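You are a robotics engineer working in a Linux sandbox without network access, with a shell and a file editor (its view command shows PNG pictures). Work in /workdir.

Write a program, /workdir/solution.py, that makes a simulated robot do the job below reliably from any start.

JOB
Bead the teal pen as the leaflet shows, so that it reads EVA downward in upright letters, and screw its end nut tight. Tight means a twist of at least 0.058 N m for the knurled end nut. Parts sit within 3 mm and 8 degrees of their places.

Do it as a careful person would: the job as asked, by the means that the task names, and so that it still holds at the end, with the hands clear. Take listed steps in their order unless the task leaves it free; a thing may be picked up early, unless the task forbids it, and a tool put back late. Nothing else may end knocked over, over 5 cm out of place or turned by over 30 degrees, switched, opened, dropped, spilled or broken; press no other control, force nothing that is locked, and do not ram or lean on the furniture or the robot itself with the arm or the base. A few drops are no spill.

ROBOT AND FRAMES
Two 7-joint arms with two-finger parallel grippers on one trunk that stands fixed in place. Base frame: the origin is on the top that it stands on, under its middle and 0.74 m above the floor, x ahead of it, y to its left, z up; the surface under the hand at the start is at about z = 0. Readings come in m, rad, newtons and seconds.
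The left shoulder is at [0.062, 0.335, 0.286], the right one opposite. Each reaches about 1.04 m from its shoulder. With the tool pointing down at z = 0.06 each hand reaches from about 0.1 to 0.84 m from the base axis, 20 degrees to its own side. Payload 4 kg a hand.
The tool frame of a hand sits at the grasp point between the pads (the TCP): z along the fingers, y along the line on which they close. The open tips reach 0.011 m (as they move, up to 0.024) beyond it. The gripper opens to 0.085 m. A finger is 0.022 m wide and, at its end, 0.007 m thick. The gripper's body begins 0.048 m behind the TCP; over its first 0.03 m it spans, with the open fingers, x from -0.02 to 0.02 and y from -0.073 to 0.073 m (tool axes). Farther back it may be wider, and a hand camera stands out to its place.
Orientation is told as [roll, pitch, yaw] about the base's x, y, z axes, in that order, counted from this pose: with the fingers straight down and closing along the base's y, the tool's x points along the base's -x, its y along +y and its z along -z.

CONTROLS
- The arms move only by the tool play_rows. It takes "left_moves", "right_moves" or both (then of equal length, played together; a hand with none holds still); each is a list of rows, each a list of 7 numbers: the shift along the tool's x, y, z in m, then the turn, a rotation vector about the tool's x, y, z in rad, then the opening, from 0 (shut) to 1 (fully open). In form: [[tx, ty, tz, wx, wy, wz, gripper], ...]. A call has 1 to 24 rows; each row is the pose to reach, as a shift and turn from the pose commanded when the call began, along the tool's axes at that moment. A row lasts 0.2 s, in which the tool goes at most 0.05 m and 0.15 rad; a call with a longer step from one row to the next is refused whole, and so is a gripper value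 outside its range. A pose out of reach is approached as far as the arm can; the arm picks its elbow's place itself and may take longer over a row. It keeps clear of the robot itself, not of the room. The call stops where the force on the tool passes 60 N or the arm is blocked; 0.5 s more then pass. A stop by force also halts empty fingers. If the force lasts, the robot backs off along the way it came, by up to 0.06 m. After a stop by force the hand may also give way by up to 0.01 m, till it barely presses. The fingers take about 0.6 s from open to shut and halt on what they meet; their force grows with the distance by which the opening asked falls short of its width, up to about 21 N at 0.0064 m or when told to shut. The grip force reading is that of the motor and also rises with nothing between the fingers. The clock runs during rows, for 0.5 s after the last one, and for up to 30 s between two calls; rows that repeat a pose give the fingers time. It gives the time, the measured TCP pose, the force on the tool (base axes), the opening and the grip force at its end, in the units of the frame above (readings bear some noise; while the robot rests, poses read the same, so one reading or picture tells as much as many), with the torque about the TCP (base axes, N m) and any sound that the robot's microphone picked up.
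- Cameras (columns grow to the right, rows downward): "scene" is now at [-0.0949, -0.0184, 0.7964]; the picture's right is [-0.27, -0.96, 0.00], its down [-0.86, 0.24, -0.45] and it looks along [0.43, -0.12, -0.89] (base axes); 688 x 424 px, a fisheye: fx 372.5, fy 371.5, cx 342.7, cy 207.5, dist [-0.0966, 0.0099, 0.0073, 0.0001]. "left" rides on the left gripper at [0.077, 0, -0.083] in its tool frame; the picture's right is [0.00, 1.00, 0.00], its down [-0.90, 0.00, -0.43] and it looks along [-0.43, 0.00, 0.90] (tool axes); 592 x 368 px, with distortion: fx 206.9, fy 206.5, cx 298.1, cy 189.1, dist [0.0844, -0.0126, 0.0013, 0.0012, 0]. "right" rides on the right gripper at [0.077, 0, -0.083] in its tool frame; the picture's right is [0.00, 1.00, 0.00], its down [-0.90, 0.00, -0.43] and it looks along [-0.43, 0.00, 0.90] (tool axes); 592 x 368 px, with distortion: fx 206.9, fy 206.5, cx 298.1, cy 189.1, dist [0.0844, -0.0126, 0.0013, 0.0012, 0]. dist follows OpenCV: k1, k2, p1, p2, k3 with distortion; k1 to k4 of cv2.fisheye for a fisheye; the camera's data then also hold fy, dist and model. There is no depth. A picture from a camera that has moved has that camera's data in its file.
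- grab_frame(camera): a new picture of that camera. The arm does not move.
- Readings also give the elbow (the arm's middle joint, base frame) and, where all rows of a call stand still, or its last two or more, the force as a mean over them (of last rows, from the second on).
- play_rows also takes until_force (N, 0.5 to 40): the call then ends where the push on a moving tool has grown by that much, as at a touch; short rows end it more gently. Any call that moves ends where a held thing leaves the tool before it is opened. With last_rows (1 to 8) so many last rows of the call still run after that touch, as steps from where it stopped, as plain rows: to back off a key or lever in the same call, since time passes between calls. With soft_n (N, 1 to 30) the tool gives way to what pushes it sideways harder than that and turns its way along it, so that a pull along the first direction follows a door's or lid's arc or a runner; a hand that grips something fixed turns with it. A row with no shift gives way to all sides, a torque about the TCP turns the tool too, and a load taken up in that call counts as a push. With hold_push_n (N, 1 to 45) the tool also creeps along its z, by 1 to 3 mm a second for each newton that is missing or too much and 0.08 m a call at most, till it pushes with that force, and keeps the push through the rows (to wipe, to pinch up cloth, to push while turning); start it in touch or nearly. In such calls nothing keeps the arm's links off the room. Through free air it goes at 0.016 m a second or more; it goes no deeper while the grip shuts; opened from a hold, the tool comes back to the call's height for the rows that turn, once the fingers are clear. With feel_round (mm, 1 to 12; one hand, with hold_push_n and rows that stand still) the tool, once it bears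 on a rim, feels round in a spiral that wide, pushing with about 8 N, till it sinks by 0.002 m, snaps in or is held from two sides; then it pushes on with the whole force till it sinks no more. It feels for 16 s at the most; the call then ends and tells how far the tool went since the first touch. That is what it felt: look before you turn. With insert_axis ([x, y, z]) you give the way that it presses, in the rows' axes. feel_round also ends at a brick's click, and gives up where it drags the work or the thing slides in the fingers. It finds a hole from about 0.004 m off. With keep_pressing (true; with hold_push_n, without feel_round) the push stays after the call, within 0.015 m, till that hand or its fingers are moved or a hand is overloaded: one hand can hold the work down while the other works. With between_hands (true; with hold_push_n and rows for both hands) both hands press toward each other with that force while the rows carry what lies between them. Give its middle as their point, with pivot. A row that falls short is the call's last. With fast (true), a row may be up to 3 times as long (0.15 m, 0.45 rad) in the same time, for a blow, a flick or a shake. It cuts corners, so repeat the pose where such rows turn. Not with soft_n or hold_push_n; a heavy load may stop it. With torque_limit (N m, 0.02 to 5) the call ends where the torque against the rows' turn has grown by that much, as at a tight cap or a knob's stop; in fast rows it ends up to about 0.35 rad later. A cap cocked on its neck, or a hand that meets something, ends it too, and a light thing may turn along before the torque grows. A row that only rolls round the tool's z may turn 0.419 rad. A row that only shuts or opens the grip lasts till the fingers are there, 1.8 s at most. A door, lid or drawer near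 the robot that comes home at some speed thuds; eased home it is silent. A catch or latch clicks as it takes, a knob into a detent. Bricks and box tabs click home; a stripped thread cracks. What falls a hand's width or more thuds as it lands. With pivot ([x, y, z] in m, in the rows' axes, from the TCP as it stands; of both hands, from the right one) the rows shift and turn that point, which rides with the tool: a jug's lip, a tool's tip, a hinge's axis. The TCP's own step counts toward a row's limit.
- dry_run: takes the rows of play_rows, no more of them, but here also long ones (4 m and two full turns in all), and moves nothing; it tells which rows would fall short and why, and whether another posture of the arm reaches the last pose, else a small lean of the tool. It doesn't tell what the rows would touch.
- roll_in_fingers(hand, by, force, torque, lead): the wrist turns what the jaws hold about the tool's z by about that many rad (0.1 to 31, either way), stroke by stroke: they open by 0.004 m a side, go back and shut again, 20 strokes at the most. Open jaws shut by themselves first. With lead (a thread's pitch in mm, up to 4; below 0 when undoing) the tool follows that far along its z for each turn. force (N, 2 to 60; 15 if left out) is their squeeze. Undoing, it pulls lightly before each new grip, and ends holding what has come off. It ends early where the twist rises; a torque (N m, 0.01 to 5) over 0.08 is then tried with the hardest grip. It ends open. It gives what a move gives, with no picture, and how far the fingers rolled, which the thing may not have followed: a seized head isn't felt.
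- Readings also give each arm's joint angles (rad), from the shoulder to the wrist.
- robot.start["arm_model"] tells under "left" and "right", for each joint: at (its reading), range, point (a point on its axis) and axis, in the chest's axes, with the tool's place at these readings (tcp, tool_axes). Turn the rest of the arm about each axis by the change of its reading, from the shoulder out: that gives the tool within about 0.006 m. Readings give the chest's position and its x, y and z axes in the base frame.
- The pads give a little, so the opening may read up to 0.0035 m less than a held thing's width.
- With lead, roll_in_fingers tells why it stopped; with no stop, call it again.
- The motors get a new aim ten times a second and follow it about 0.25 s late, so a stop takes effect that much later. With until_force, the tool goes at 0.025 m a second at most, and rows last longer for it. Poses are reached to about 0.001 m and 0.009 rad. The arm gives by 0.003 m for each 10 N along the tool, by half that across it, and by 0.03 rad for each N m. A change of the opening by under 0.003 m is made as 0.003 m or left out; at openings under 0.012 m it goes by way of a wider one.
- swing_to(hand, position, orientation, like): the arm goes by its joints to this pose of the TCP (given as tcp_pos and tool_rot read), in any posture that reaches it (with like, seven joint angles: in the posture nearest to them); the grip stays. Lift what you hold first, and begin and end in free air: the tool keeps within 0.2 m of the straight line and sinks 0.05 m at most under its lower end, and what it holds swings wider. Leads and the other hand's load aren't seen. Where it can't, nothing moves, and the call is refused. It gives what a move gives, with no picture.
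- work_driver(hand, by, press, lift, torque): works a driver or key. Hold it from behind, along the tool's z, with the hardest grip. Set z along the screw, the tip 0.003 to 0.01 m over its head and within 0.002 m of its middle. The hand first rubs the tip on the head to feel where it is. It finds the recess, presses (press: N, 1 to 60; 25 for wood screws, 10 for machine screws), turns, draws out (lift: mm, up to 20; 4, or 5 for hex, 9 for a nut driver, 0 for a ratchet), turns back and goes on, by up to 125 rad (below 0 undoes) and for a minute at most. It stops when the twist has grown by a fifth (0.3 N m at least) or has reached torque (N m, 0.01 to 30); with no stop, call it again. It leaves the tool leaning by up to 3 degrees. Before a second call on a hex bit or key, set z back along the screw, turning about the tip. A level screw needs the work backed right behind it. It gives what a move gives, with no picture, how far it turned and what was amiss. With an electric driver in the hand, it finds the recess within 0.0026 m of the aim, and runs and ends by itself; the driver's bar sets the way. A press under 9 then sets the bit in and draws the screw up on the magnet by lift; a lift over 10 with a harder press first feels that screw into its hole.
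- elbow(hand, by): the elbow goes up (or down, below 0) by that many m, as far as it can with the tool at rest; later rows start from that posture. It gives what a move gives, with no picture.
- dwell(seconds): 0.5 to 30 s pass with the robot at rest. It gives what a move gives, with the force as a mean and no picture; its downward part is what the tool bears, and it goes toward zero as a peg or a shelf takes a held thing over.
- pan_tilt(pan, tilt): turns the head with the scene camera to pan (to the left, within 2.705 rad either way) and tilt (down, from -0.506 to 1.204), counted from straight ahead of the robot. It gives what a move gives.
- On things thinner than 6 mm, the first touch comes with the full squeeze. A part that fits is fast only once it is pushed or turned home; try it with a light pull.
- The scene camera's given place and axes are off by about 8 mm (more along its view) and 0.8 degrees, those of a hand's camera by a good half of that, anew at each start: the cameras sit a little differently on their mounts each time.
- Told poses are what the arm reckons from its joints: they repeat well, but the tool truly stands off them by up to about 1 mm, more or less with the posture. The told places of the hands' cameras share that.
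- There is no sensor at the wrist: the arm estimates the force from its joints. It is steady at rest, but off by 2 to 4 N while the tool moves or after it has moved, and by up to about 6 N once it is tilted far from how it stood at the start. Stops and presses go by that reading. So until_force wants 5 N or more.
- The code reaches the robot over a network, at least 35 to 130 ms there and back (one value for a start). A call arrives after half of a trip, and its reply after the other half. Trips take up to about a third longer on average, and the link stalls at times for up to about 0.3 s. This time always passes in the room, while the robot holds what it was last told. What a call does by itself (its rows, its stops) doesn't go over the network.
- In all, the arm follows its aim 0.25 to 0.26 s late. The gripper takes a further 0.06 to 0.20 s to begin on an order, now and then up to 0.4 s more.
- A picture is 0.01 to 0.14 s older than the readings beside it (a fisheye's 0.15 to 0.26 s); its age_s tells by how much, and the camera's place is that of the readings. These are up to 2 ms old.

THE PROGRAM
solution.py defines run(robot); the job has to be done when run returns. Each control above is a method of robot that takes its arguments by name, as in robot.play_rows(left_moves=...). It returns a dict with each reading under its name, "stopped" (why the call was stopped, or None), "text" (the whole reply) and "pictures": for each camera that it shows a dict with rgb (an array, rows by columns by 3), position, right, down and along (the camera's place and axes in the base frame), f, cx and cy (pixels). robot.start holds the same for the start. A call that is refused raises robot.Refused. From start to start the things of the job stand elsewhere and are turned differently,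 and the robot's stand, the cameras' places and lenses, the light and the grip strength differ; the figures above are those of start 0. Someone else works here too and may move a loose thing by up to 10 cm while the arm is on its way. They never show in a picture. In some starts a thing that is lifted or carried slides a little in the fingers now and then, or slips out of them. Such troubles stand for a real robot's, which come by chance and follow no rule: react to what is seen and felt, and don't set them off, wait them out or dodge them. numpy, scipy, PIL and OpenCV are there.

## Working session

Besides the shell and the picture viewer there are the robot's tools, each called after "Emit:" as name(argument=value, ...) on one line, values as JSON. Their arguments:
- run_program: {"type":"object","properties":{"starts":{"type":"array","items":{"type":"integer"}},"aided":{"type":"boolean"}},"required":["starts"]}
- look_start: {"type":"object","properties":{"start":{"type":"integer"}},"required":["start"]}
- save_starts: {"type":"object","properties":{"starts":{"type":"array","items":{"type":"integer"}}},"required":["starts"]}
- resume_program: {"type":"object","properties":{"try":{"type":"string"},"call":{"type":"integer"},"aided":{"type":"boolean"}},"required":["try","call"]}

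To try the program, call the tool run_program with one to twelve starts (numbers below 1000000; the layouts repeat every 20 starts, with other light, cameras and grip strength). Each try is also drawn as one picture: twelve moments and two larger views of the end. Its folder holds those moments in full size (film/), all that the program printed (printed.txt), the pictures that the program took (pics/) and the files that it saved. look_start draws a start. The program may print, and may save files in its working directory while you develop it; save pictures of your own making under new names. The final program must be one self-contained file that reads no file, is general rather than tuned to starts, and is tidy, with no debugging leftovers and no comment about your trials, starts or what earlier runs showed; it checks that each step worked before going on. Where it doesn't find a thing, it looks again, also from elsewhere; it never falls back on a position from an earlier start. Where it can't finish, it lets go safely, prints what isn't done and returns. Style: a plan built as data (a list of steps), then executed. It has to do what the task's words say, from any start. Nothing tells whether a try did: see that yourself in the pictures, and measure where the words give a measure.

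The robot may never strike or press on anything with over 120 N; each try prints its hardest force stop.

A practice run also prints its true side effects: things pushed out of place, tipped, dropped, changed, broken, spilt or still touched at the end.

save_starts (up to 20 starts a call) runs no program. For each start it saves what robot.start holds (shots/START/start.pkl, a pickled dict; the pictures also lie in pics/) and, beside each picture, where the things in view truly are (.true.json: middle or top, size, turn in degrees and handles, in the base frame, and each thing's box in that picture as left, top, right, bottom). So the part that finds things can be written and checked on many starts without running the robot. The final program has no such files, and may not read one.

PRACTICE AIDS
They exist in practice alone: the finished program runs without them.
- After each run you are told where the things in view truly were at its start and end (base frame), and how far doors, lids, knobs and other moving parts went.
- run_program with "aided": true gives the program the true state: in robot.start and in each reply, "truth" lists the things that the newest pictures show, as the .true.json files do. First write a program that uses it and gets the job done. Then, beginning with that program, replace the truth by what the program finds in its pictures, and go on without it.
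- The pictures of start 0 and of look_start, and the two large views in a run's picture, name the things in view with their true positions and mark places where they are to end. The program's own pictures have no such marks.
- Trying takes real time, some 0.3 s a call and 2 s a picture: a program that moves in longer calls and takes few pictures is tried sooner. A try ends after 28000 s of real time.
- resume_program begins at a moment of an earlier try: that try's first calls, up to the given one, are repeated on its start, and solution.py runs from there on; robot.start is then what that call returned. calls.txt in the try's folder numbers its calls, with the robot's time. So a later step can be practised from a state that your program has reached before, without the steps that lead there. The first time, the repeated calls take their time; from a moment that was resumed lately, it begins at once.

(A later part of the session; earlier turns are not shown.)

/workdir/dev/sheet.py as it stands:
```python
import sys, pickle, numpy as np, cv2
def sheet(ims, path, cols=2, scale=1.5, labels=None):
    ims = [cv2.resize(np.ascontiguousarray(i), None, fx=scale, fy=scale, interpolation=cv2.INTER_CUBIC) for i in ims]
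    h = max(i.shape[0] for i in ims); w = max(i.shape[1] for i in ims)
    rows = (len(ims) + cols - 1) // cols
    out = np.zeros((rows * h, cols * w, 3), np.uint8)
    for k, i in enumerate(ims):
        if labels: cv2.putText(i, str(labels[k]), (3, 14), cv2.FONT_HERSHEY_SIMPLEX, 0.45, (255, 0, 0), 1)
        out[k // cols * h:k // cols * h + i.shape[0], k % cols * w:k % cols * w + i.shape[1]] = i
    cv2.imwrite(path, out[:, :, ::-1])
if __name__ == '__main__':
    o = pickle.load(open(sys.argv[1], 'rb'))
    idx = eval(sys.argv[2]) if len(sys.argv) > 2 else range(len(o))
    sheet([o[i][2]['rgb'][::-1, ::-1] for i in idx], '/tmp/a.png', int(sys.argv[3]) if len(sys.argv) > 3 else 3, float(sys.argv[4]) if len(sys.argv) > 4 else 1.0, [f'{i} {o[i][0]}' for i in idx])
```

```bash
cd /workdir && sed -n 1,290p src/g_job.py
```

```text
# ------------------------------------------------------------------- the job

HOVER_Z = ROD_TOP + 0.002
SWING_Z = 0.36
LEFT_PARK, RIGHT_READY = np.array([0.38, 0.55, SWING_Z]), np.array([0.36, -0.1, SWING_Z])
LEFT_POSTURE = [-0.2, 1.1, -0.4, 2.0, 1.2, -1.1, 0.3]
RIGHT_POSTURE = [0.3, 0.3, -0.4, 1.5, 0.1, 1.4, 2.3]
LEFT_YAW, LEFT_TILT = QUARTER, np.radians(83)
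PARK_YAW, PARK_TILT = 2.2, 1.0
BARREL_Z, BARREL_WIDTH = 0.078, 0.0115
NUT_DEPTH = 0.018
PITCH = 0.0007
TIGHT = 0.058

# Poses of the right hand that show the board: x and y from the pen, height, yaw.
SURVEY_POSES = [(0.02, 0.10, 0.23, 0.0), (0.0, -0.10, 0.23, -1.6), (-0.02, 0.0, 0.23, -3.1), (0.02, -0.10, 0.23, 0.0)]
SEARCH_POSES = [(0.02, 0.0, 0.27, 0.0), (-0.02, 0.0, 0.25, -3.1), (0.0, -0.16, 0.23, -0.4), (0.0, 0.16, 0.23, 0.1),
                (-0.08, 0.0, 0.25, 0.0)]
ROUND_POSES = [(0.0, 0.06, 0.225, 0.0), (0.0, -0.06, 0.225, 0.0), (0.0, -0.06, 0.225, -3.1), (0.0, 0.06, 0.225, -3.1)]
BLOCK_POSES = [(0.36, -0.02, 0.28), (0.30, -0.15, 0.30), (0.30, 0.12, 0.30), (0.40, 0.0, 0.34)]

# Offsets at which to feel for the rod when the first aim lands on its end.
FEEL_ROUND = [np.zeros(3)] + list(ring(0.0016, 0, 6)[[0, 3, 1, 4, 2, 5]])


class Job:
    def __init__(self, robot):
        self.robot = robot
        self.left, self.right = Arm(robot, 'left'), Arm(robot, 'right')
        self.board = None
        self.loose = list(PARTS)
        self.parts = {}
        self.clutter = []
        self.held = None
        self.rod = None
        self.midline = 0.0
        self.on_rod = False
        self.at_nut = False
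        self.barrel_held = False
        self.lifted = set()

    @property
    def pace(self):
        """Length of a row; parts are carried slowly, so that one that slips does not roll far."""
        return 0.018 if self.held else 0.04

    def ready_arms(self):
        """Park the left hand on its side and give the right wrist room to turn."""
        self.left.move(LEFT_PARK)
        self.left.swing(LEFT_PARK, PARK_YAW, PARK_TILT, LEFT_POSTURE)
        self.unwind_right()

    def unwind_right(self):
        self.right.rise(SWING_Z)
        self.right.swing(RIGHT_READY, 0.0, 0.0, RIGHT_POSTURE)

    # -- looking

    def look_from(self, x, y, z, yaw):
        right, yaw = self.right, self.board.yaw + yaw
        right.rise(step=self.pace)
        right.move(right.above(self.board.to_base([x, y, 0]), yaw, 0.0, z), yaw, 0.0, step=self.pace)
        return right.look()

    def survey(self):
        """Find the board and the parts, and learn how the right camera sits on its mount."""
        right = self.right
        right.mount = np.zeros(6)
        for place in BLOCK_POSES:
            right.move(place, 0.0, 0.0)
            views = [right.look()]
            block = find_block(views[0])
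            if block:
                break
        else:
            raise Setback('the pen in its block was not found')
        self.board = Board(block.centre, wrap(yaw_of(block.axes), np.pi))
        views += [self.look_from(*pose) for pose in SURVEY_POSES]
        blocks = [fit_upright(view, BLOCK, block.centre, 0.02) for view in views]
        sightings = [('block', view, view.project(fit.centre), fit.centre[2]) for view, fit in zip(views, blocks)]
        calibrate(sightings)
        self.place_board(blocks, sightings)
        found, _ = identify(views, self.board, self.loose, {})
        for name, group in found.items():
            fits = [(seen.view, seen.fits[PARTS[name].shape.name]) for seen in group]
            sightings += [(name, view, view.project(fit.centre), fit.centre[2]) for view, fit in fits]
        right.mount, scatter = calibrate(sightings)
        log('mount', right.mount * 1000, 'scatter', scatter * 1000, [(n[:2], len(g)) for n, g in found.items()])  #D
        if scatter > 0.0006:
            raise Setback('the pictures of the board do not agree')
        self.place_board(blocks, sightings)
        self.take_stock(views)

    def place_board(self, blocks, sightings):
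        centres = [view.on_plane(pixel, z * UP) for mark, view, pixel, z in sightings if mark == 'block']
        self.board = Board(np.median(centres, 0), np.median([wrap(yaw_of(fit.axes), np.pi) for fit in blocks]))
        self.rod = at_height(self.board.centre, ROD_TOP)

    def follow_board(self, view):
        """Keep up with the board if it was moved."""
        fit = fit_upright(view, BLOCK, self.board.centre, 0.006)
        log('block', fit.score, (fit.centre - self.board.centre)[:2] * 1000)  #D
        if fit.score < 1.45:
            fit = find_block(view)
        if fit and apart(fit.centre, self.board.centre) > 0.004:
            self.board.place(fit.centre, wrap(yaw_of(fit.axes), np.pi))
            self.rod = at_height(fit.centre, ROD_TOP)

    def take_stock(self, views):
        """Note where the loose parts lie; gives the names of those that the views show."""
        found, places = identify(views, self.board, self.loose, self.parts)
        for name, group in found.items():
            fit = max((seen.fits[PARTS[name].shape.name] for seen in group), key=lambda fit: fit.score)
            before = self.parts.get(name, fit)
            still_lies = lies(before.axes) and apart(before.centre, fit.centre) < 0.012
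            self.parts[name] = fit._replace(axes=before.axes) if still_lies else fit
        self.clutter = places
        log('stock', ' '.join(f'{n[:2]}{min(s.costs[n] for s in g):.0f}' for n, g in found.items()), len(places))  #D
        return found.keys()

    def others(self, name):
        """Places of all that lies on the felt besides this part."""
        places = [self.parts[other].centre for other in self.loose if other != name and other in self.parts]
        known = places + [self.parts[name].centre]
        return places + [place for place in self.clutter if all(apart(place, other) > 0.01 for other in known)]

    def locate(self, name):
        for pose in SEARCH_POSES:
            view = self.look_from(*pose)
            self.follow_board(view)
            if name in self.take_stock([view]):
                return
        fit = find_on_block([self.look_from(*pose) for pose in ROUND_POSES], self.board, PARTS[name])
        if not fit:
            raise Setback(f'the {name} was not found')
        self.parts[name] = fit

    def look_closely(self, name):
        """Fit the part again from where the hand is, and read which way up it lies."""
        part, before = PARTS[name], self.parts[name]
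        view = self.right.look()
        hidden = hidden_pixels(view, self.board)
        fit = fit_resting(view, part, before, hidden)
        misfit = colour_misfit(part, *colour_of(view, part.shape, fit, hidden))
        log('close', fit.score, 'misfit', misfit, 'moved', (fit.centre - before.centre)[:2] * 1000, np.degrees([yaw_of(fit.axes), lean_of(fit.axes)]))  #D
        if fit.score < 1.6 or misfit > 22 or apart(fit.centre, before.centre) > 0.0055:
            raise Setback(f'the {name} is no longer where it was seen')
        self.parts[name] = fit
        return view, fit

    # -- picking up and setting down

    def room(self, others):
        return Room(self.board, others, self.left.shoulder)

    def go_over(self, room, options):
        """Go to just above the best of these rated poses to which the way is free and in reach."""
        right = self.right
        right.rise(step=self.pace)
        for _, place, grasp in options[:60]:
            way = right.way_down(place, grasp.yaw, grasp.tilt)
            if all(room.clearance(p[:3], grasp) > 0.0015 for p in np.linspace(*way[-3:-1], 8)) and right.reaches(way):
                break
        else:
            raise Setback('there is no room for the hand')
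        if not self.held:
            right.opening = grasp.opening
        for pose in way[:-1]:
            right.move(pose[:3], *pose[3:], step=self.pace)
        return place, grasp

    def look_across(self, name):
        """Look at a part from the side that its grasp will not show."""
        room = self.room(self.others(name))
        options = rate_grasps(self.right, room, PARTS[name].shape, self.parts[name])
        if options and options[0].grasp.square:
            across = [option for option in options if abs(wrap(option.grasp.yaw - options[0].grasp.yaw, np.pi)) > 1.2]
            self.go_over(room, across or options)
            self.look_closely(name)

    def get_round(self, name):
        """Bring the open fingers round a part; None if a close look shows that it needs another grasp."""
        right, shape, fit = self.right, PARTS[name].shape, self.parts[name]
        room = self.room(self.others(name))
        _, grasp = self.go_over(room, rate_grasps(right, room, shape, fit))
        log('grasp', name, np.array(grasp), fit.centre)  #D
        for _ in range(3):
            _, closer = self.look_closely(name)
            turned = turned_by(shape, fit, closer)
            if turned is None:
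                return None
            grasp = grasp._replace(yaw=grasp.yaw + turned)
            fit, place = closer, grasp_place(closer.centre, grasp)
            if room.clearance(place, grasp) < 0.0005:
                return None
            right.move(place + 0.02 * UP, grasp.yaw, grasp.tilt, step=0.01)
            if right.touch(place):
                raise Setback(f'the fingers met something on the way to the {name}')
            view, closer = self.look_closely(name)
            if turned_by(shape, fit, closer) is None:
                return None
            offset = (closer.centre - view.tool_place) @ view.tool_axes
            error = offset - (fit.centre - place) @ hand_axes(grasp.yaw, grasp.tilt)
            log('at', error * 1000)  #D
            if np.abs(error).max() < 0.002:
                return Held(name, offset * [1, 0, 1], closer.axes[:, 2] @ view.tool_axes, grasp)
            right.move(place + 0.025 * UP)
        return None

    def pick(self, name):
        right, shape = self.right, PARTS[name].shape
        if self.held:
            self.set_down()
        self.locate(name)
        if shape is NUT:
            self.look_across(name)
        for _ in range(6):
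            held = self.get_round(name)
            if held:
                break
        else:
            raise Setback(f'the fingers did not get round the {name}')
        self.lifted.add(name)
        right.grip(0.0)
        log('shut', right.width, right.read('force'))  #D
        if not shape.width - 0.004 < right.width < shape.width + 0.007:
            right.grip(held.grasp.opening)
            raise Setback(f'the fingers missed the {name}')
        square = held.grasp.square and abs(right.width - shape.width) < 0.0013
        self.held = held._replace(grasp=held.grasp._replace(square=square))
        right.rise(step=self.pace)

    def set_down(self):
        """Put the held part on a free spot of the felt."""
        right, held = self.right, self.held
        room = self.room(self.others(held.name) + [self.parts[held.name].centre])
        place, grasp = self.go_over(room, rate_releases(right, room, held))
        log('set down', place, np.array(grasp))  #D
        right.move(place + 0.012 * UP, step=0.01)
        right.touch(place - 0.001 * UP, step=0.002)
        self.let_go()
        axes = hand_axes(grasp.yaw, grasp.tilt)
        self.parts[held.name] = Fit(place + axes @ held.offset, settled(axes @ held.axis), 0.0)
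        right.rise()

    def let_go(self):
        self.right.grip(self.held.grasp.opening)
        self.held, self.on_rod = None, False

    def fetch(self, name):
        """Take a part upright and squarely; one that has fallen or lies in a tight spot is put right first."""
        for _ in range(8):
            self.pick(name)
            if self.held.grasp.square:
                return
            self.set_down()
        raise Setback(f'the {name} could not be taken squarely')

    def held_offset(self, view):
        """Where the held part's middle is in the tool frame; it may have slid a little along the fingers."""
        name, offset = self.held[:2]
        shape = PARTS[name].shape
        if self.right.width < shape.width - 0.003:
            raise Setback(f'the {name} slipped out of the fingers')
        fit = fit_shape(view, shape._replace(holed=4 * shape.holed), view.tool_place + view.tool_axes @ offset, 0.004,
                        [view.tool_axes @ FINGERS_DOWN], normal=view.tool_axes[:, 0], free_turn=False)
        seen = (fit.centre - view.tool_place) @ view.tool_axes
        log('held', fit.score, (seen - offset) * 1000, self.right.width)  #D
        if fit.score < 1.6 + 5 * shape.holed or abs(seen[2] - offset[2]) > 0.0035:
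            raise Setback(f'the {name} slid in the fingers')
        if shape.holed:
            self.midline = np.clip(seen[1], -0.001, 0.001)
        return np.array([offset[0], self.midline, seen[2]])

    # -- threading

    def measure_rod(self, side=0.06):
        """Find the rod's tip from both sides; the pen sits loosely and leans anew after each touch."""
        board = self.board
        views = [self.look_from(0, y, CARRY_Z, 0) for y in (-side, side)]
        if not self.barrel_held:
            self.follow_board(views[1])
        bare = ROD_TOP - board.stack_top
        if bare > 0.01:
            tip, score = find_rod(views, board, self.rod, min(0.02, bare - 0.015))
        else:
            fits = [fit_upright(view, BEAD, self.rod, 0.005, board.stack_top - 2 * BEAD.half) for view in views]
            tip, score = at_height(np.mean([fit.centre for fit in fits], 0), ROD_TOP), min(fit.score for fit in fits)
```

```bash
cd /workdir && sed -n 290,560p src/g_job.py
```

```text
            tip, score = at_height(np.mean([fit.centre for fit in fits], 0), ROD_TOP), min(fit.score for fit in fits)
        log('rod', score, (tip - board.centre)[:2] * 1000)  #D
        if score < 1.4:
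            raise Setback('the rod was not found')
        self.rod = tip
        self.slack = self.right.place - views[1].tool_place + views[1].tool_axes @ (self.held.offset - self.held_offset(views[1]))

    def hover(self, target, yaw):
        """Bring the held part's hole over a point. Small moves stick, so each aim starts from higher up."""
        right, half = self.right, PARTS[self.held.name].shape.half
        goal = at_height(target, HOVER_Z + half)
        place = goal - hand_axes(yaw) @ self.held.offset + self.slack
        for gain in (1.0, 0.7, 0.6, 0.6):
            right.move(place + 0.012 * UP, yaw, 0.0, share=0)
            right.move(place, step=0.004, share=0)
            view = right.look()
            error = view.tool_place + view.tool_axes @ self.held_offset(view) - goal
            log('hover', error * 1000)  #D
            if np.hypot(*error[:2]) < 0.0005:
                break
            place = place - gain * error
        return right.place[2] - error[2] - HOVER_Z

    def onto_rod(self, yaw, depth):
        """Lower the held part until the rod is `depth` into it; gives the TCP's height over its foot."""
        right = self.right
        for side in (0.06, 0.045):
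            self.measure_rod(side)
            for offset in FEEL_ROUND:
                height = self.hover(self.rod + offset, yaw)
                right.touch(right.aim - 0.012 * UP, step=0.002)
                sunk = ROD_TOP - (right.place[2] - height)
                log('sunk', sunk * 1000, bool(right.reply['stopped']), right.read('force'))  #D
                if sunk > depth:
                    self.on_rod = True
                    return height
                right.move(right.aim + 0.012 * UP)
        raise Setback(f'the {self.held.name} did not go onto the rod')

    def on_pen(self, name, foot):
        """The middle of this part if it sits on the pen at about the height `foot`, else None."""
        part, z = PARTS[name], foot + PARTS[name].shape.half
        views = [self.look_from(0, y, CARRY_Z, 0) for y in (0.06, -0.06)]
        fits = [fit_upright(view, part.shape, self.rod, 0.006, foot) for view in views]
        misfit = min(colour_misfit(part, *colour_of(view, part.shape, fit, np.zeros(view.rgb.shape[:2], bool)))
                     for view, fit in zip(views, fits))
        centre = triangulate([(view.place, fit.centre) for view, fit in zip(views, fits)])
        log('on pen', name[:2], [fit.score for fit in fits], (centre - at_height(self.rod, z)) * 1000, misfit, [np.degrees(wrap(yaw_of(fit.axes), QUARTER)) for fit in fits])  #D
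        there = min(fit.score for fit in fits) > 1.5 and misfit < 20 and apart(centre, self.board.centre) < 0.008
        return centre if there and abs(centre[2] - z) < 0.005 else None

    def seated(self, name):
        return self.on_pen(name, self.board.stack_top) is not None

    def thread(self, name):
        right, board, shape = self.right, self.board, PARTS[name].shape
        if name not in self.lifted or not self.seated(name):
            self.fetch(name)
            height = self.onto_rod(board.yaw, 0.007)
            right.touch(at_height(right.aim, max(board.stack_top + height - 0.002, ROD_TOP - 0.046)), step=0.005)
            log('seat', (right.place[2] - height - board.stack_top) * 1000, bool(right.reply['stopped']), right.read('force'))  #D
            self.let_go()
            if not self.seated(name):
                raise Setback(f'the {name} is not on the pen')
        board.stack_top += 2 * shape.half
        self.loose.remove(name)

    # -- the left hand

    def left_round_pen(self, z):
        """Bring the open left fingers round the pen from the side."""
        left, board = self.left, self.board
        left.opening = 0.04
        if left.aim[2] > 0.25:
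            self.right.move(board.to_base([0, -0.06, CARRY_Z]), board.yaw, 0.0, step=self.pace)
            left.swing(board.to_base([0, 0.25, 0.26]), board.yaw + LEFT_YAW, LEFT_TILT, LEFT_POSTURE)
            left.move(board.to_base([0, 0.06, z + 0.007]), step=0.025)
        log('left', left.read('joint angles'), left.read('elbow'))  #D
        if left.touch(board.to_base([0, 0.002, z])):
            raise Setback('the left hand met something on the way to the pen')

    def hold_barrel(self):
        """Take the barrel, so that the pen cannot spin."""
        if not self.barrel_held:
            self.left_round_pen(BARREL_Z)
            self.left.grip(0.0, soft_n=3)
            log('left', self.left.place - self.board.centre, self.left.read('force'), self.left.read('wrist_torque'), self.left.width)  #D
            self.left.look()  #D
            if abs(self.left.width - BARREL_WIDTH) > 0.003:
                raise Setback('the left hand missed the barrel')
            self.barrel_held = True

    def withdraw_left(self):
        left = self.left
        if left.aim[2] < 0.25:
            left.grip(0.04)
            self.barrel_held = False
            left.move(self.board.to_base([0, 0.06, left.aim[2] + 0.007]), step=0.015)
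            left.move(self.board.to_base([0, 0.25, 0.26]), step=0.025)
        if apart(left.aim, LEFT_PARK) > 0.02:
            left.move(LEFT_PARK, PARK_YAW, PARK_TILT)

    def square_letters(self):
        """Pinch the cubes two at a time, which turns their faces into line."""
        left = self.left
        for z in COLLAR_TOP + 2 * CUBE.half * np.array([1, 2]):
            left.grip(0.04)
            self.barrel_held = False
            self.left_round_pen(z)
            left.grip(0.0, soft_n=3)
            log('square', left.width, left.place - self.board.centre, left.read('force'))  #D
            left.look()  #D
            if abs(left.width - CUBE.width) > 0.001:
                raise Setback('the cubes did not turn into line')
        self.withdraw_left()

    # -- the nut

    def roll(self, angle, step, **guards):
        """Turn the right hand about its own axis, clockwise as seen from above."""
        turns = np.linspace(0, angle, int(np.ceil(abs(angle) / step)) + 1)[1:]
        return self.right.play([np.array([0, 0, 0, 0, 0, a]) for a in turns], -angle, **guards)

    def round_nut(self):
        """Bring the open right fingers round the nut on the rod; False if it is not there."""
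        right, board = self.right, self.board
        if self.at_nut:
            return True
        if self.on_pen('end nut', board.stack_top + 0.002) is None:
            return False
        self.hold_barrel()
        centre = self.on_pen('end nut', board.stack_top + 0.002)
        if centre is None:
            return False
        place = centre + NUT_DEPTH * UP
        right.opening = NUT.width + 0.018
        right.move(at_height(place, CARRY_Z), board.yaw, 0.0)
        if right.touch(place):
            raise Setback('the fingers met something on the way to the nut')
        self.at_nut = True
        return True

    def start_nut(self):
        """Set the nut on the rod and turn it in until a light pull does not lift it off."""
        right = self.right
        if 'end nut' in self.lifted and self.round_nut():
            right.grip(0.0)
        else:
            self.fetch('end nut')
            self.hold_barrel()
            self.onto_rod(self.board.yaw, 0.0012)
            self.at_nut = True
        for _ in range(2):
            stopped = self.roll(2.4, 0.2, hold_push_n=5)
            log('turn', right.place, right.read('force'), right.read('joint angles')[6], stopped)  #D
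        start = right.place
        right.travel(start + 0.006 * UP, step=0.001, share=0, until_force=10)
        rose = right.place[2] - start[2]
        log('pull', rose * 1000, right.read('force'), bool(right.reply['stopped']))  #D
        right.touch(start, step=0.001)
        if rose > 0.003 or right.width < NUT.width - 0.003:
            raise Setback('the nut did not catch the thread')
        right.grip(NUT.width + 0.018)
        self.held, self.on_rod = None, False
        self.roll(-2.4, 0.4)
        log('free', right.place - start)  #D

    def screw(self, angle, force, torque):
        """Roll the nut in the fingers; True if its twist reached this torque."""
        right = self.right
        if not self.round_nut():
            raise Setback('the nut is not on the pen')
        right.reply = self.robot.roll_in_fingers(hand='right', by=angle, force=force, torque=torque, lead=PITCH * 1000)
        right.follow(0.0, 1)
        log('roll', right.place, right.reply['stopped'], right.reply.get('fingers rolled'), right.read('joint angles')[6])  #D
        self.left.look()  #D
        return 'rose to the torque asked' in (right.reply['stopped'] or '')

    def run_nut_down(self):
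        if not any(self.screw(12, 15, 0.8 * TIGHT) for _ in range(5)):
            raise Setback('the nut does not come home')

    def tighten_nut(self):
        if not any(self.screw(0.8, 30, 1.38 * TIGHT) for _ in range(2)):
            raise Setback('the nut does not come tight')
        self.leave_nut()

    def leave_nut(self):
        if self.at_nut:
            self.right.grip(NUT.width + 0.018)
            self.held, self.on_rod, self.at_nut = None, False, False
        self.right.rise()

    def inspect(self):
        centre = self.on_pen('end nut', self.board.stack_top)
        if centre is None or centre[2] > self.board.stack_top + NUT.half + 0.002:
            raise Setback('the nut does not sit on the focal bead')

    def clear_hands(self):
        """Let go safely: a part that is on the rod stays there, any other is put on the felt."""
        if self.held and (self.on_rod or self.right.width < 0.006):
            self.let_go()
        self.leave_nut()
        self.withdraw_left()
        if np.abs(self.right.read('joint angles') - RIGHT_POSTURE)[:5].max() > 1.7:
            self.unwind_right()
        if self.held:
            self.set_down()

    def stand_back(self):
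        self.clear_hands()
        self.right.move(RIGHT_READY, 0.0, 0.0)


PLAN = [
    ('get the arms ready', Job.ready_arms, ()),
    ('find the pen and the parts', Job.survey, ()),
    ('thread the A', Job.thread, ('yellow A cube',)),
    ('thread the V', Job.thread, ('pink V cube',)),
    ('thread the E', Job.thread, ('white E cube',)),
    ('thread the focal bead', Job.thread, ('purple bead',)),
    ('start the end nut', Job.start_nut, ()),
    ('run the nut down', Job.run_nut_down, ()),
    ('tighten the nut', Job.tighten_nut, ()),
    ('line up the letters', Job.square_letters, ()),
    ('inspect the pen', Job.inspect, ()),
    ('take the hands clear', Job.stand_back, ()),
]
TRIES = 8


def attempt(job, what, step, arguments=()):
    try:
        step(job, *arguments)
    except (Setback, job.robot.Refused) as setback:
        print(f'{what}: {setback}')
        return False
    return True


def carry_out(job, entry):
    """Try a step of the plan until it works, with the hands cleared after each setback."""
    for _ in range(TRIES):
        if attempt(job, *entry):
            return True
        for _ in range(3):
            if attempt(job, 'clear the hands', Job.clear_hands):
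                break
    return False


def run(robot):
    job = Job(robot)
    for index, entry in enumerate(PLAN):
        if not carry_out(job, entry):
            print('Not done:', ', '.join(what for what, *_ in PLAN[index:]))
            return
    print('Done.')
```

Emit:
run_program(starts=[53,61,64,72,77], aided=true)

```text
start 53: the program ran to its end; ended at 795 s after 533 calls; force stops 0; side effects: none; picture: runs/024_start53/film.png
truly, at the start (base frame, m): yellow letter cube middle [0.445, -0.176, 0.02], turned 149.0 degrees; pink letter cube middle [0.345, -0.115, 0.02], turned 26.0 degrees; white letter cube middle [0.345, -0.004, 0.02], turned 98.0 degrees; purple focal bead middle [0.295, 0.079, 0.021], turned 139.0 degrees; knurled end nut middle [0.281, 0.132, 0.02], turned -70.0 degrees; teal pen middle [0.365, -0.07, 0.094], turned -90.0 degrees; green letter cube middle [0.405, 0.06, 0.02], turned -82.0 degrees; blue letter cube middle [0.415, -0.28, 0.02], turned -104.0 degrees; leaflet middle [0.628, -0.122, 0.133], turned -91.0 degrees; grey project board middle [0.365, -0.07, 0.027], turned -90.0 degrees
truly, at the end (base frame, m): yellow letter cube middle [0.363, 0.14, 0.02], turned 1.0 degrees; pink letter cube middle [0.345, -0.115, 0.02], turned 26.0 degrees; white letter cube middle [0.364, 0.081, 0.02], turned -45.0 degrees; purple focal bead middle [0.303, 0.17, 0.021], turned 24.0 degrees; knurled end nut middle [0.423, 0.111, 0.02], turned 31.0 degrees; teal pen middle [0.365, -0.07, 0.094], turned -90.0 degrees; grey project board middle [0.365, -0.07, 0.027], turned -90.0 degrees; green letter cube middle [0.405, 0.06, 0.02], turned -82.0 degrees; leaflet middle [0.628, -0.122, 0.133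], turned -91.0 degrees; blue letter cube middle [0.415, -0.28, 0.02], turned -104.0 degrees
lay: the end nut is no longer where it was seen
lay: the right arm was stopped: the held thing left the tool
fetch: the right arm was stopped: the held thing left the tool
fetch: the right arm was stopped: the held thing left the tool
fetch: the white E cube is no longer where it was seen
fetch: the right arm was stopped: the held thing left the tool
fetch: the right arm was stopped: the held thing left the tool

start 61: the program ran to its end; ended at 497 s after 322 calls; force stops 0; side effects: none; picture: runs/024_start61/film.png
truly, at the start (base frame, m): yellow letter cube middle [0.387, 0.105, 0.02], turned -149.0 degrees; pink letter cube middle [0.359, -0.136, 0.02], turned 61.0 degrees; white letter cube middle [0.285, -0.014, 0.02], turned -94.0 degrees; purple focal bead middle [0.256, 0.11, 0.021], turned 69.0 degrees; knurled end nut middle [0.213, 0.042, 0.02], turned -91.0 degrees; teal pen middle [0.315, -0.07, 0.094], turned -90.0 degrees; leaflet middle [0.583, -0.06, 0.133], turned -92.0 degrees; blue letter cube middle [0.365, -0.28, 0.02], turned -104.0 degrees; grey project board middle [0.315, -0.07, 0.027], turned -90.0 degrees; green letter cube middle [0.355, 0.06, 0.02], turned -82.0 degrees
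truly, at the end (base frame, m): yellow letter cube middle [0.285, 0.169, 0.02], turned -135.0 degrees; pink letter cube middle [0.359, -0.136, 0.02], turned 61.0 degrees; white letter cube middle [0.316, 0.109, 0.02], turned 106.0 degrees; purple focal bead middle [0.255, 0.109, 0.021], turned 7.0 degrees; knurled end nut middle [0.256, 0.05, 0.02], turned 150.0 degrees; teal pen middle [0.315, -0.07, 0.094], turned -90.0 degrees; grey project board middle [0.315, -0.07, 0.027], turned -90.0 degrees; green letter cube middle [0.355, 0.06, 0.02], turned -82.0 degrees; leaflet middle [0.583, -0.06, 0.133], turned -92.0 degrees; blue letter cube middle [0.365, -0.28, 0.02], turned -104.0 degrees
lay: the yellow A cube is no longer where it was seen
lay: there is no room for the hand

start 64: the program ran to its end; ended at 637 s after 408 calls; force stops 0; side effects: none; picture: runs/024_start64/film.png
truly, at the start (base frame, m): yellow letter cube middle [0.434, -0.161, 0.02], turned 138.0 degrees; pink letter cube middle [0.457, -0.082, 0.02], turned -81.0 degrees; white letter cube middle [0.368, -0.103, 0.02], turned -148.0 degrees; purple focal bead middle [0.267, 0.188, 0.021], turned -121.0 degrees; knurled end nut middle [0.263, 0.064, 0.02], turned 73.0 degrees; blue letter cube middle [0.415, -0.23, 0.02], turned -104.0 degrees; green letter cube middle [0.405, 0.11, 0.02], turned -82.0 degrees; teal pen middle [0.365, -0.02, 0.094], turned -90.0 degrees; leaflet middle [0.623, -0.02, 0.133], turned -90.0 degrees; grey project board middle [0.365, -0.02, 0.027], turned -90.0 degrees
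truly, at the end (base frame, m): yellow letter cube middle [0.426, -0.171, 0.02], turned 149.0 degrees; pink letter cube middle [0.457, -0.082, 0.02], turned -81.0 degrees; white letter cube middle [0.335, 0.1, 0.02], turned -93.0 degrees; purple focal bead middle [0.306, 0.189, 0.021], turned -152.0 degrees; knurled end nut middle [0.345, -0.097, 0.019], turned -89.0 degrees; teal pen middle [0.365, -0.02, 0.094], turned -90.0 degrees; grey project board middle [0.365, -0.02, 0.027], turned -90.0 degrees; green letter cube middle [0.405, 0.11, 0.02], turned -82.0 degrees; leaflet middle [0.623, -0.02, 0.133], turned -90.0 degrees; blue letter cube middle [0.415, -0.23, 0.02], turned -104.0 degrees
lay: the yellow A cube is no longer where it was seen
lay: there is no room for the hand
lay: there is no room for the hand
lay: there is no room for the hand
fetch: the fingers missed the end nut
fetch: the fingers missed the end nut
fetch: the right arm was stopped: the held thing left the tool
fetch: the fingers did not get round the purple bead
fetch: the fingers did not get round the purple bead
fetch: the right arm was stopped: the held thing left the tool

start 72: the program ran to its end; ended at 495 s after 350 calls; force stops 0; side effects: none; picture: runs/024_start72/film.png
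truly, at the start (base frame, m): yellow letter cube middle [0.429, 0.058, 0.02], turned 84.0 degrees; pink letter cube middle [0.396, 0.128, 0.02], turned 68.0 degrees; white letter cube middle [0.364, 0.086, 0.02], turned -13.0 degrees; purple focal bead middle [0.266, 0.107, 0.021], turned 84.0 degrees; knurled end nut middle [0.293, -0.253, 0.02], turned 86.0 degrees; teal pen middle [0.365, 0.03, 0.094], turned -90.0 degrees; green letter cube middle [0.405, 0.16, 0.02], turned -82.0 degrees; leaflet middle [0.629, 0.049, 0.133], turned -92.0 degrees; blue letter cube middle [0.415, -0.18, 0.02], turned -104.0 degrees; grey project board middle [0.365, 0.03, 0.027], turned -90.0 degrees
truly, at the end (base frame, m): 
lay: the yellow A cube is no longer where it was seen
lay: there is no room for the hand
fetch: the right arm was stopped: the held thing left the tool
fetch: the right arm was stopped: the held thing left the tool

start 77: the program ran to its end; ended at 533 s after 361 calls; force stops 0; side effects: none; picture: runs/024_start77/film.png
truly, at the start (base frame, m): yellow letter cube middle [0.473, 0.041, 0.02], turned 27.0 degrees; pink letter cube middle [0.36, 0.295, 0.02], turned -151.0 degrees; white letter cube middle [0.465, 0.118, 0.02], turned -93.0 degrees; purple focal bead middle [0.314, 0.121, 0.021], turned -117.0 degrees; knurled end nut middle [0.265, -0.081, 0.02], turned 124.0 degrees; teal pen middle [0.365, 0.08, 0.094], turned -90.0 degrees; leaflet middle [0.623, 0.08, 0.133], turned -90.0 degrees; blue letter cube middle [0.415, -0.13, 0.02], turned -104.0 degrees; green letter cube middle [0.405, 0.21, 0.02], turned -82.0 degrees; grey project board middle [0.365, 0.08, 0.027], turned -90.0 degrees
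truly, at the end (base frame, m): yellow letter cube middle [0.335, -0.04, 0.02], turned 0.0 degrees; pink letter cube middle [0.36, 0.295, 0.02], turned -151.0 degrees; white letter cube middle [0.425, -0.04, 0.02], turned 151.0 degrees; purple focal bead middle [0.334, -0.135, 0.022], turned -58.0 degrees; knurled end nut middle [0.396, -0.069, 0.02], turned 125.0 degrees; teal pen middle [0.365, 0.08, 0.094], turned -90.0 degrees; grey project board middle [0.365, 0.08, 0.027], turned -90.0 degrees; green letter cube middle [0.405, 0.21, 0.02], turned -82.0 degrees; leaflet middle [0.623, 0.08, 0.133], turned -90.0 degrees; blue letter cube middle [0.415, -0.13, 0.02], turned -104.0 degrees
lay: there is no room for the hand
lay: there is no room for the hand
fetch: the fingers did not get round the purple bead
fetch: the fingers did not get round the purple bead
fetch: the fingers did not get round the purple bead
```

```bash
cd /workdir && cat dev/rec.py && grep -v -e ' block ' -e ' letter ' runs/024_start64/log.txt | cut -c1-170 | sed -n 1,200p
```

```text
import sys,pickle,glob,time; sys.path.insert(0,'/workdir/dev')
for f in sorted(glob.glob('/workdir/src/[a-g]*.py')): exec(open(f).read())
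from sheet import sheet
np.set_printoptions(suppress=True,linewidth=200,precision=2)
def log(*a): pass
def load(run):
    """pictures as (View, last reading, truth dict, call no)"""
    start,rec=pickle.load(open(f'/workdir/runs/{run}/rec.pkl','rb'))
    import re
    m=re.findall(r'mount \[([^\]]*)\]',open(f'/workdir/runs/{run}/log.txt').read())
    mount=np.array(list(map(float,m[-1].split())))/1e3 if m else np.zeros(6)
    last=start; out=[]
    for i,(k,kw,r) in enumerate(rec):
        if k=='grab_frame':
            c=kw['camera']; T={t['name'].split()[0]:t for t in r.get('truth') or []}
            out.append((View(r['pictures'][c],last[c+'_grip_width'],mount if c=='right' else np.zeros(6)),last,T,i+1))
        elif 'time' in r: last=r
    return out,rec
def crop(v,p,r=24,z=6,hulls=()):
    uv=np.round(v.project(np.array(p,float)))
    im=cv2.resize(cv2.getRectSubPix(v.rgb,(2*r+1,)*2,tuple(uv)),None,fx=z,fy=z,interpolation=cv2.INTER_CUBIC).clip(0,255).astype(np.uint8)
    for h,c in zip(hulls,[(0,255,255),(255,0,0),(0,255,0),(0,0,255)]*3):
        q=(v.project(h)-uv+r+0.5)*z-0.5
        cv2.polylines(im,[cv2.convexHull(np.round(q).astype(np.int32))],True,c,1)
    return im
c15 p4 t42 mount [0.18 2.79 -1.56 5.86 1.93 1.55] scatter 0.0946 [('ye', 5), ('pi', 5), ('wh', 5), ('gr', 4), ('bl', 5), ('pu', 4), ('en', 4)]
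c15 p4 t42 stock ye0 pi0 wh0 gr0 bl0 pu0 en0 7
c17 p5 t52 stock ye0 pi0 wh0 gr0 bl1 pu0 en1 7
c21 p5 t57 grasp yellow A cube [-0.71 -0.56 0.00 0.03 0.00 1.31] [0.435 -0.1616 0.02]
c22 p6 t57 close 0.842 misfit 29.73 moved [5.45 2.49] [57.99 180.00]
c22 p6 t57 >>> lay: the yellow A cube is no longer where it was seen
c26 p7 t63 stock ye1 pi0 wh0 gr0 bl0 pu0 en1 7
c27 p7 t63 dry [0.42 -0.12 0.04 -3.66 -0.56] short: row 7, 8, 9, 10, 11 (row 7: joint 6, 7 at its end (1 is at the shoulder); short by 0.003 m and 0.977 rad; another post
c27 p7 t63 >>> lay: there is no room for the hand
c29 p8 t64 stock ye1 pi0 wh0 gr0 bl0 pu0 en1 7
c30 p8 t64 dry [0.38 -0.11 0.04 -4.14 -0.56] short: row 6, 7, 8, 9, 10, 11 (row 6: joint 6, 7 at its end (1 is at the shoulder); short by 0.003 m and 0.925 rad; another p
c30 p8 t64 >>> lay: there is no room for the hand
c32 p9 t66 stock ye1 pi1 wh0 gr0 bl0 pu0 en1 7
c33 p9 t66 dry [0.38 -0.11 0.04 -4.14 -0.56] short: row 6, 7, 8, 9, 10, 11 (row 6: joint 6, 7 at its end (1 is at the shoulder); short by 0.003 m and 0.925 rad; another p
c33 p9 t66 >>> lay: there is no room for the hand
c35 p10 t68 stock ye1 pi1 wh0 gr0 bl0 pu0 en0 7
c39 p10 t75 grasp purple bead [-1.27 -0.56 0.00 0.04 0.00 1.31] [0.2679 0.1872 0.021]
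c40 p11 t75 hole 0.4552 upright 0.4552
c40 p11 t75 close 2.264 misfit 3.395 moved [-0.5304 0.6278] [-0 0]
c43 p12 t78 hole 0.3944 upright 0.3944
c43 p12 t78 close 2.298 misfit 6.045 moved [-0.1741 0.0466] [-0 0]
c43 p12 t78 at [0.29 -0.56 -0.72]
c44 p12 t80 shut 0.0208 [-1.50 -0.60 -2.10]
c51 p12 t92 set down [0.3161 0.1189 0.0393] [-0.78 0.75 0.00 0.04 0.00 1.31]
c56 p12 t100 LAID purple bead
c58 p13 t102 stock ye1 pi1 wh0 gr0 bl0 pu0 en1 7
c62 p13 t109 grasp end nut [-1.27 -0.56 0.00 0.03 0.00 1.31] [0.2629 0.0629 0.0195]
c63 p14 t109 nut 2.109 1.764
c63 p14 t109 close 2.109 misfit 6.162 moved [0.4043 0.443] [-0 0]
c66 p15 t112 nut 2.299 1.862
c66 p15 t112 close 2.299 misfit 6.75 moved [0.5133 -0.29] [-0 0]
c66 p15 t112 at [-0.182 0.2221 -0.6793]
c67 p15 t114 shut 0.014 [-1.50 -0.80 0.10]
c73 p15 t126 set down [0.3135 0.1758 0.0386] [-1.04 0.75 0.00 0.03 0.00 1.31]
c78 p15 t134 LAID end nut
c78 p15 t134 STAND end nut
c80 p16 t137 stock ye1 pi1 wh0 gr0 bl0 pu0 en0 7
c84 p17 t143 nut 1.873 2.031
c84 p17 t143 close 2.031 misfit 0.03668 moved [0.74 -1.71] [-59.32 90.00]
c89 p17 t152 grasp end nut [-4.18 -0.56 0.00 0.03 0.00 1.31] [0.3049 0.1861 0.0189]
c90 p18 t152 nut 1.999 2.11
c90 p18 t152 close 2.11 misfit 6.235 moved [0.18 -1.36] [-61.72 90.00]
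c93 p19 t155 nut 1.788 2.17
c93 p19 t155 close 2.17 misfit 6.108 moved [-0.3999 0.4758] [-60.40 90.00]
c93 p19 t155 at [-2.14 0.75 0.48]
c95 p20 t156 nut 1.97 2.104
c95 p20 t156 close 2.104 misfit 6.307 moved [0.1009 -0.1556] [-61.54 90.00]
c98 p21 t159 nut 1.808 2.195
c98 p21 t159 close 2.195 misfit 6.008 moved [-0.033 -0.3143] [-61.88 90.00]
c98 p21 t159 at [-1.26 0.35 -0.17]
c99 p21 t161    ! ['stopped in row 3 (right hand): the held thing left the tool; the commanded pose is now the measured one']
c99 p21 t161 shut 0 [1.20 -0.90 0.90]
c100 p21 t163 >>> fetch: the fingers missed the end nut
c105 p22 t174 stock ye1 pi0 wh0 gr0 bl0 pu0 en1 7
c106 p22 t174 dry [0.31 0.18 0.04 -4.22 -0.56] short: row 6, 7, 8, 9, 10, 11, 12 (row 6: joint 6, 7 at its end (1 is at the shoulder); short by 0.006 m and 1.326 rad; ano
c109 p22 t180 grasp end nut [-1.08 0.00 0.00 0.03 0.00 0.00] [0.3059 0.1951 0.0195]
c110 p23 t180 nut 1.846 2.026
c110 p23 t180 close 2.026 misfit 0.02878 moved [1.04 -0.82] [-26.65 90.00]
c115 p23 t190 grasp end nut [-3.61 -0.56 0.00 0.03 0.00 1.31] [0.3069 0.1943 0.0189]
c116 p24 t190 nut 1.977 2.073
c116 p24 t190 close 2.073 misfit 3.823 moved [0.62 -0.4319] [-26.78 90.00]
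c119 p25 t193 nut 1.636 2.023
c119 p25 t193 close 2.023 misfit 5.187 moved [0.1314 -0.4518] [-26.77 90.00]
c119 p25 t193 at [-1.19 -0.15 -0.26]
c120 p25 t195 shut 0 [1.20 -2.50 3.30]
c121 p25 t197 >>> fetch: the fingers missed the end nut
c127 p26 t210 stock ye0 pi1 wh0 gr0 bl0 pu0 en1 7
c128 p26 t210 dry [0.32 0.19 0.04 -3.61 -0.56] short: row 7, 8, 9, 10, 11 (row 7: joint 6, 7 at its end (1 is at the shoulder); short by 0.006 m and 0.925 rad; another po
c131 p26 t215 grasp end nut [-0.4672 0 0 0.032 0 0] [0.3043 0.1982 0.0195]
c132 p27 t215 nut 1.884 2.015
c132 p27 t215 close 2.015 misfit 0.03718 moved [0.48 -1.29] [-52.48 90.00]
c135 p28 t218 nut 2.134 2.146
c135 p28 t218 close 2.146 misfit 6.405 moved [0.93 0.71] [-48.32 90.00]
c135 p28 t218 at [0.73 0.79 -0.42]
c136 p28 t220 shut 0.0136 [-2.10 0.70 0.70]
c141 p28 t232 set down [0.3353 -0.1702 0.0381] [-3.92 0.00 0.00 0.03 0.00 0.00]
c148 p29 t247 stock ye1 pi1 wh0 gr0 bl0 pu0 en0 7
c152 p29 t254 grasp end nut [-0.71 -0.56 0.00 0.03 0.00 1.31] [0.3375 -0.1732 0.0195]
c153 p30 t254 nut 2.001 2.097
c153 p30 t254 close 2.097 misfit 5.939 moved [-1.30 1.86] [134.21 90.00]
c156 p31 t258 nut 1.958 2.321
c156 p31 t258 close 2.321 misfit 7.935 moved [-0.3655 0.1233] [133.03 90.00]
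c156 p31 t258 at [0.79 0.39 -0.57]
c157 p31 t260 shut 0.0136 [-2.20 0.60 -1.70]
c161 p31 t266    ! ['heard: thud', 'stopped in row 3 (right hand): the held thing left the tool; the commanded pose is now the measured one']
c161 p31 t266 >>> fetch: the right arm was stopped: the held thing left the tool
c162 p31 t268 STAND purple bead
c164 p32 t270 stock ye1 pi1 wh0 gr0 bl0 pu0 en1 7
c167 p32 t274 grasp purple bead [-0.52 0.00 0.00 0.04 1.00 0.00] [0.3089 0.1255 0.021]
c168 p33 t274 hole 0.01059 upright 0
c168 p33 t274 hole 0.009425 upright 0
c168 p33 t274 close 1.99 misfit 0.5834 moved [-0.91 0.11] [-120.15 90.00]
c173 p33 t284 grasp purple bead [-2.10 -0.56 0.00 0.04 0.00 1.31] [0.308 0.1256 0.022]
c174 p34 t284 hole 0.004279 upright 0
c174 p34 t284 hole 0.02078 upright 0
c174 p34 t284 close 2.02 misfit 1.642 moved [0.80 0.44] [149.77 90.00]
c181 p34 t296 grasp purple bead [-3.67 -0.56 0.00 0.04 0.00 1.31] [0.3088 0.1261 0.022]
c182 p35 t296 hole 0.4212 upright 0
c182 p35 t296 hole 0.4244 upright 0
c182 p35 t296 close 2.065 misfit 1.422 moved [0.61 -1.42] [-40.91 76.00]
c188 p35 t305 grasp purple bead [-3.86 -0.56 0.00 0.04 0.00 1.31] [0.3094 0.1247 0.022]
c189 p36 t305 hole 0.5624 upright 0
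c189 p36 t305 hole 0.5662 upright 0
c189 p36 t305 close 2.007 misfit 1.89 moved [-0.1864 -0.4848] [-40.91 76.00]
c192 p37 t308 hole 0.4422 upright 0.003923
c192 p37 t308 hole 0.4457 upright 0.008582
c192 p37 t308 close 2.148 misfit 7.045 moved [0.4365 -0.2931] [8.37 72.00]
c198 p37 t319 grasp purple bead [-3.00 -0.56 0.00 0.04 0.00 1.26] [0.3097 0.1239 0.022]
c199 p38 t319 hole 0.1464 upright 0
c199 p38 t319 hole 0.1195 upright 0
c199 p38 t319 close 2.019 misfit 0.4193 moved [-0.26 1.80] [97.03 90.00]
c205 p38 t329 grasp purple bead [-1.45 -0.56 0.00 0.04 0.00 1.31] [0.3094 0.1257 0.022]
c206 p39 t329 hole 0.2113 upright 0
c206 p39 t329 hole 0.2092 upright 0
c206 p39 t329 close 2.023 misfit 2.597 moved [-1.03 0.90] [-173.66 90.00]
c206 p39 t329 >>> fetch: the fingers did not get round the purple bead
c210 p40 t335 stock ye1 pi1 wh0 gr0 bl0 pu0 en1 7
c215 p40 t346 grasp purple bead [-3.03 -0.56 0.00 0.04 0.00 1.31] [0.3087 0.1259 0.021]
c216 p41 t346 hole 0.1548 upright 0
c216 p41 t346 hole 0.1434 upright 0
c216 p41 t346 close 1.999 misfit 0.7605 moved [0.6301 -0.1482] [96.05 90.00]
c222 p41 t357 grasp purple bead [-1.47 -0.56 0.00 0.04 0.00 1.31] [0.3093 0.1258 0.022]
c223 p42 t357 hole 0.194 upright 0
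c223 p42 t357 hole 0.1861 upright 0
c223 p42 t357 close 2.041 misfit 2.985 moved [-0.90 1.23] [-174.59 90.00]
c229 p42 t367 grasp purple bead [-3.05 -0.56 0.00 0.04 0.00 1.31] [0.3084 0.127 0.022]
c230 p43 t367 hole 0.09896 upright 0
c230 p43 t367 hole 0.09054 upright 0
c230 p43 t367 close 1.986 misfit 0.9346 moved [1.07 -1.47] [96.10 90.00]
c236 p43 t379 grasp purple bead [-1.46 -0.56 0.00 0.04 0.00 1.31] [0.3095 0.1256 0.022]
c237 p44 t379 hole 0.1847 upright 0
c237 p44 t379 hole 0.1714 upright 0
c237 p44 t379 close 2.021 misfit 2.595 moved [-1.05 1.04] [-174.41 90.00]
c243 p44 t391 grasp purple bead [-3.04 -0.56 0.00 0.04 0.00 1.31] [0.3084 0.1266 0.022]
c244 p45 t391 hole 0.2644 upright 0
c244 p45 t391 hole 0.2521 upright 0
c244 p45 t391 close 1.993 misfit 0.7806 moved [0.59 -1.14] [95.34 90.00]
c250 p45 t402 grasp purple bead [-1.48 -0.56 0.00 0.04 0.00 1.31] [0.309 0.1255 0.022]
c251 p46 t402 hole 0.2573 upright 0
c251 p46 t402 hole 0.246 upright 0
c251 p46 t402 close 2.037 misfit 3.167 moved [-0.83 1.49] [-174.96 90.00]
c251 p46 t402 >>> fetch: the fingers did not get round the purple bead
c255 p47 t410 stock ye1 pi1 wh0 gr0 bl0 pu0 en2 7
c260 p47 t420 grasp purple bead [-3.05 -0.56 0.00 0.04 0.00 1.31] [0.3089 0.1257 0.021]
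c261 p48 t420 hole 0.1807 upright 0
c261 p48 t420 hole 0.1557 upright 0
c261 p48 t420 close 2.027 misfit 0.6739 moved [0.5859 -0.141] [94.66 90.00]
c267 p48 t431 grasp purple bead [-1.49 -0.56 0.00 0.04 0.00 1.31] [0.3095 0.1256 0.022]
c268 p49 t431 hole 0.1085 upright 0
c268 p49 t431 hole 0.09549 upright 0
c268 p49 t431 close 2.035 misfit 2.727 moved [-0.93 0.84] [-175.92 90.00]
c274 p49 t441 grasp purple bead [-3.07 -0.56 0.00 0.04 0.00 1.31] [0.3086 0.1264 0.022]
c275 p50 t441 hole 0.2477 upright 0
c275 p50 t441 hole 0.2211 upright 0
c275 p50 t441 close 2.01 misfit 0.8675 moved [1.28 -1.03] [94.05 90.00]
c281 p50 t451 grasp purple bead [-1.50 -0.56 0.00 0.04 0.00 1.31] [0.3098 0.1254 0.022]
c282 p51 t451 hole 0.06933 upright 0
c282 p51 t451 hole 0.07266 upright 0
c282 p51 t451 close 2.04 misfit 2.943 moved [-1.45 1.14] [-176.84 90.00]
c288 p51 t461 grasp purple bead [0.06 -0.56 0.00 0.04 0.00 1.31] [0.3084 0.1266 0.022]
c289 p52 t461 hole 0.3251 upright 0
c289 p52 t461 hole 0.3736 upright 0
c289 p52 t461 close 2.069 misfit 6.034 moved [-1.57 -0.87] [124.00 96.00]
c294 p52 t469 grasp purple bead [-0.5236 0 0 0.038 0 0] [0.3068 0.1257 0.022]
c295 p53 t469 hole 0.2075 upright 0
c295 p53 t469 hole 0.2012 upright 0
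c295 p53 t469 close 1.967 misfit 0.5936 moved [1.25 -0.14] [124.00 96.00]
c298 p54 t473 hole 0.1634 upright 0
c298 p54 t473 hole 0.1653 upright 0
c298 p54 t473 close 2.131 misfit 2.606 moved [-0.1792 0.5965] [124.00 96.00]
c298 p54 t473 at [1.33 0.70 -0.73]
c299 p54 t475 shut 0.0196 [-2.90 -0.30 0.40]
c303 p54 t484 set down [0.367 -0.1714 0.0387] [-0.5212 0 0 0.038 0 0]
c309 p55 t493 stock ye1 pi1 wh0 gr0 bl0 pu0 en1 7
c313 p55 t499 grasp purple bead [-0.97 -0.56 0.00 0.04 0.00 1.31] [0.3682 -0.1715 0.021]
c314 p56 t499 hole 0.792 upright 0
c314 p56 t499 hole 0.7877 upright 0
c314 p56 t499 close 2.007 misfit 3.447 moved [-1.62 0.96] [124.00 96.00]
c317 p57 t502 hole 0.8917 upright 0
c317 p57 t502 hole 0.8916 upright 0
c317 p57 t502 close 2.223 misfit 4.517 moved [-0.1049 0.6115] [128.00 88.00]
c317 p57 t502 at [0.79 0.21 -1.23]
c318 p57 t504 shut 0.0192 [-1.30 1.70 0.90]
c324 p57 t517 set down [0.3456 0.1195 0.0386] [-0.78 0.75 0.00 0.04 0.00 1.31]
c331 p58 t529 stock ye1 pi1 wh0 gr0 bl0 pu0 en1 7
c334 p58 t534 grasp purple bead [-0.52 0.00 0.00 0.04 1.00 0.00] [0.3406 0.1262 0.021]
c335 p59 t534 hole 1.161 upright 1.161
c335 p59 t534 close 2.414 misfit 0.1939 moved [-0.408 0.0681] [-0 0]
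c338 p60 t538 hole 1.452 upright 1.452
c338 p60 t538 close 2.581 misfit 0.191 moved [-0.0553 0.2025] [-0 0]
c338 p60 t538 at [0.2908 0.1536 -0.1858]
c339 p60 t540 shut 0.0204 [-1.80 0.90 0.90]
c341 p61 t542 held 3.94 [-0.00 0.46 -0.96] 0.0204
c344 p61 t547 set down [0.3059 0.1891 0.0383] [-0.52 0.00 0.00 0.04 1.00 0.00]
c348 p61 t554 STAND white E cube
c350 p62 t557 stock ye1 pi0 wh0 gr0 bl0 pu0 en1 7
c354 p62 t563 grasp white E cube [-0.2247 0.4 0 0.039 0 0] [0.3689 -0.1037 0.02]
c355 p63 t563 close 2.756 misfit 0.508 moved [0.4077 0.258] [31.93 0.00]
c358 p64 t566 close 2.538 misfit 0.8438 moved [-0.0243 0.0522] [32.32 0.00]
c358 p64 t566 at [0.71 0.62 0.39]
```

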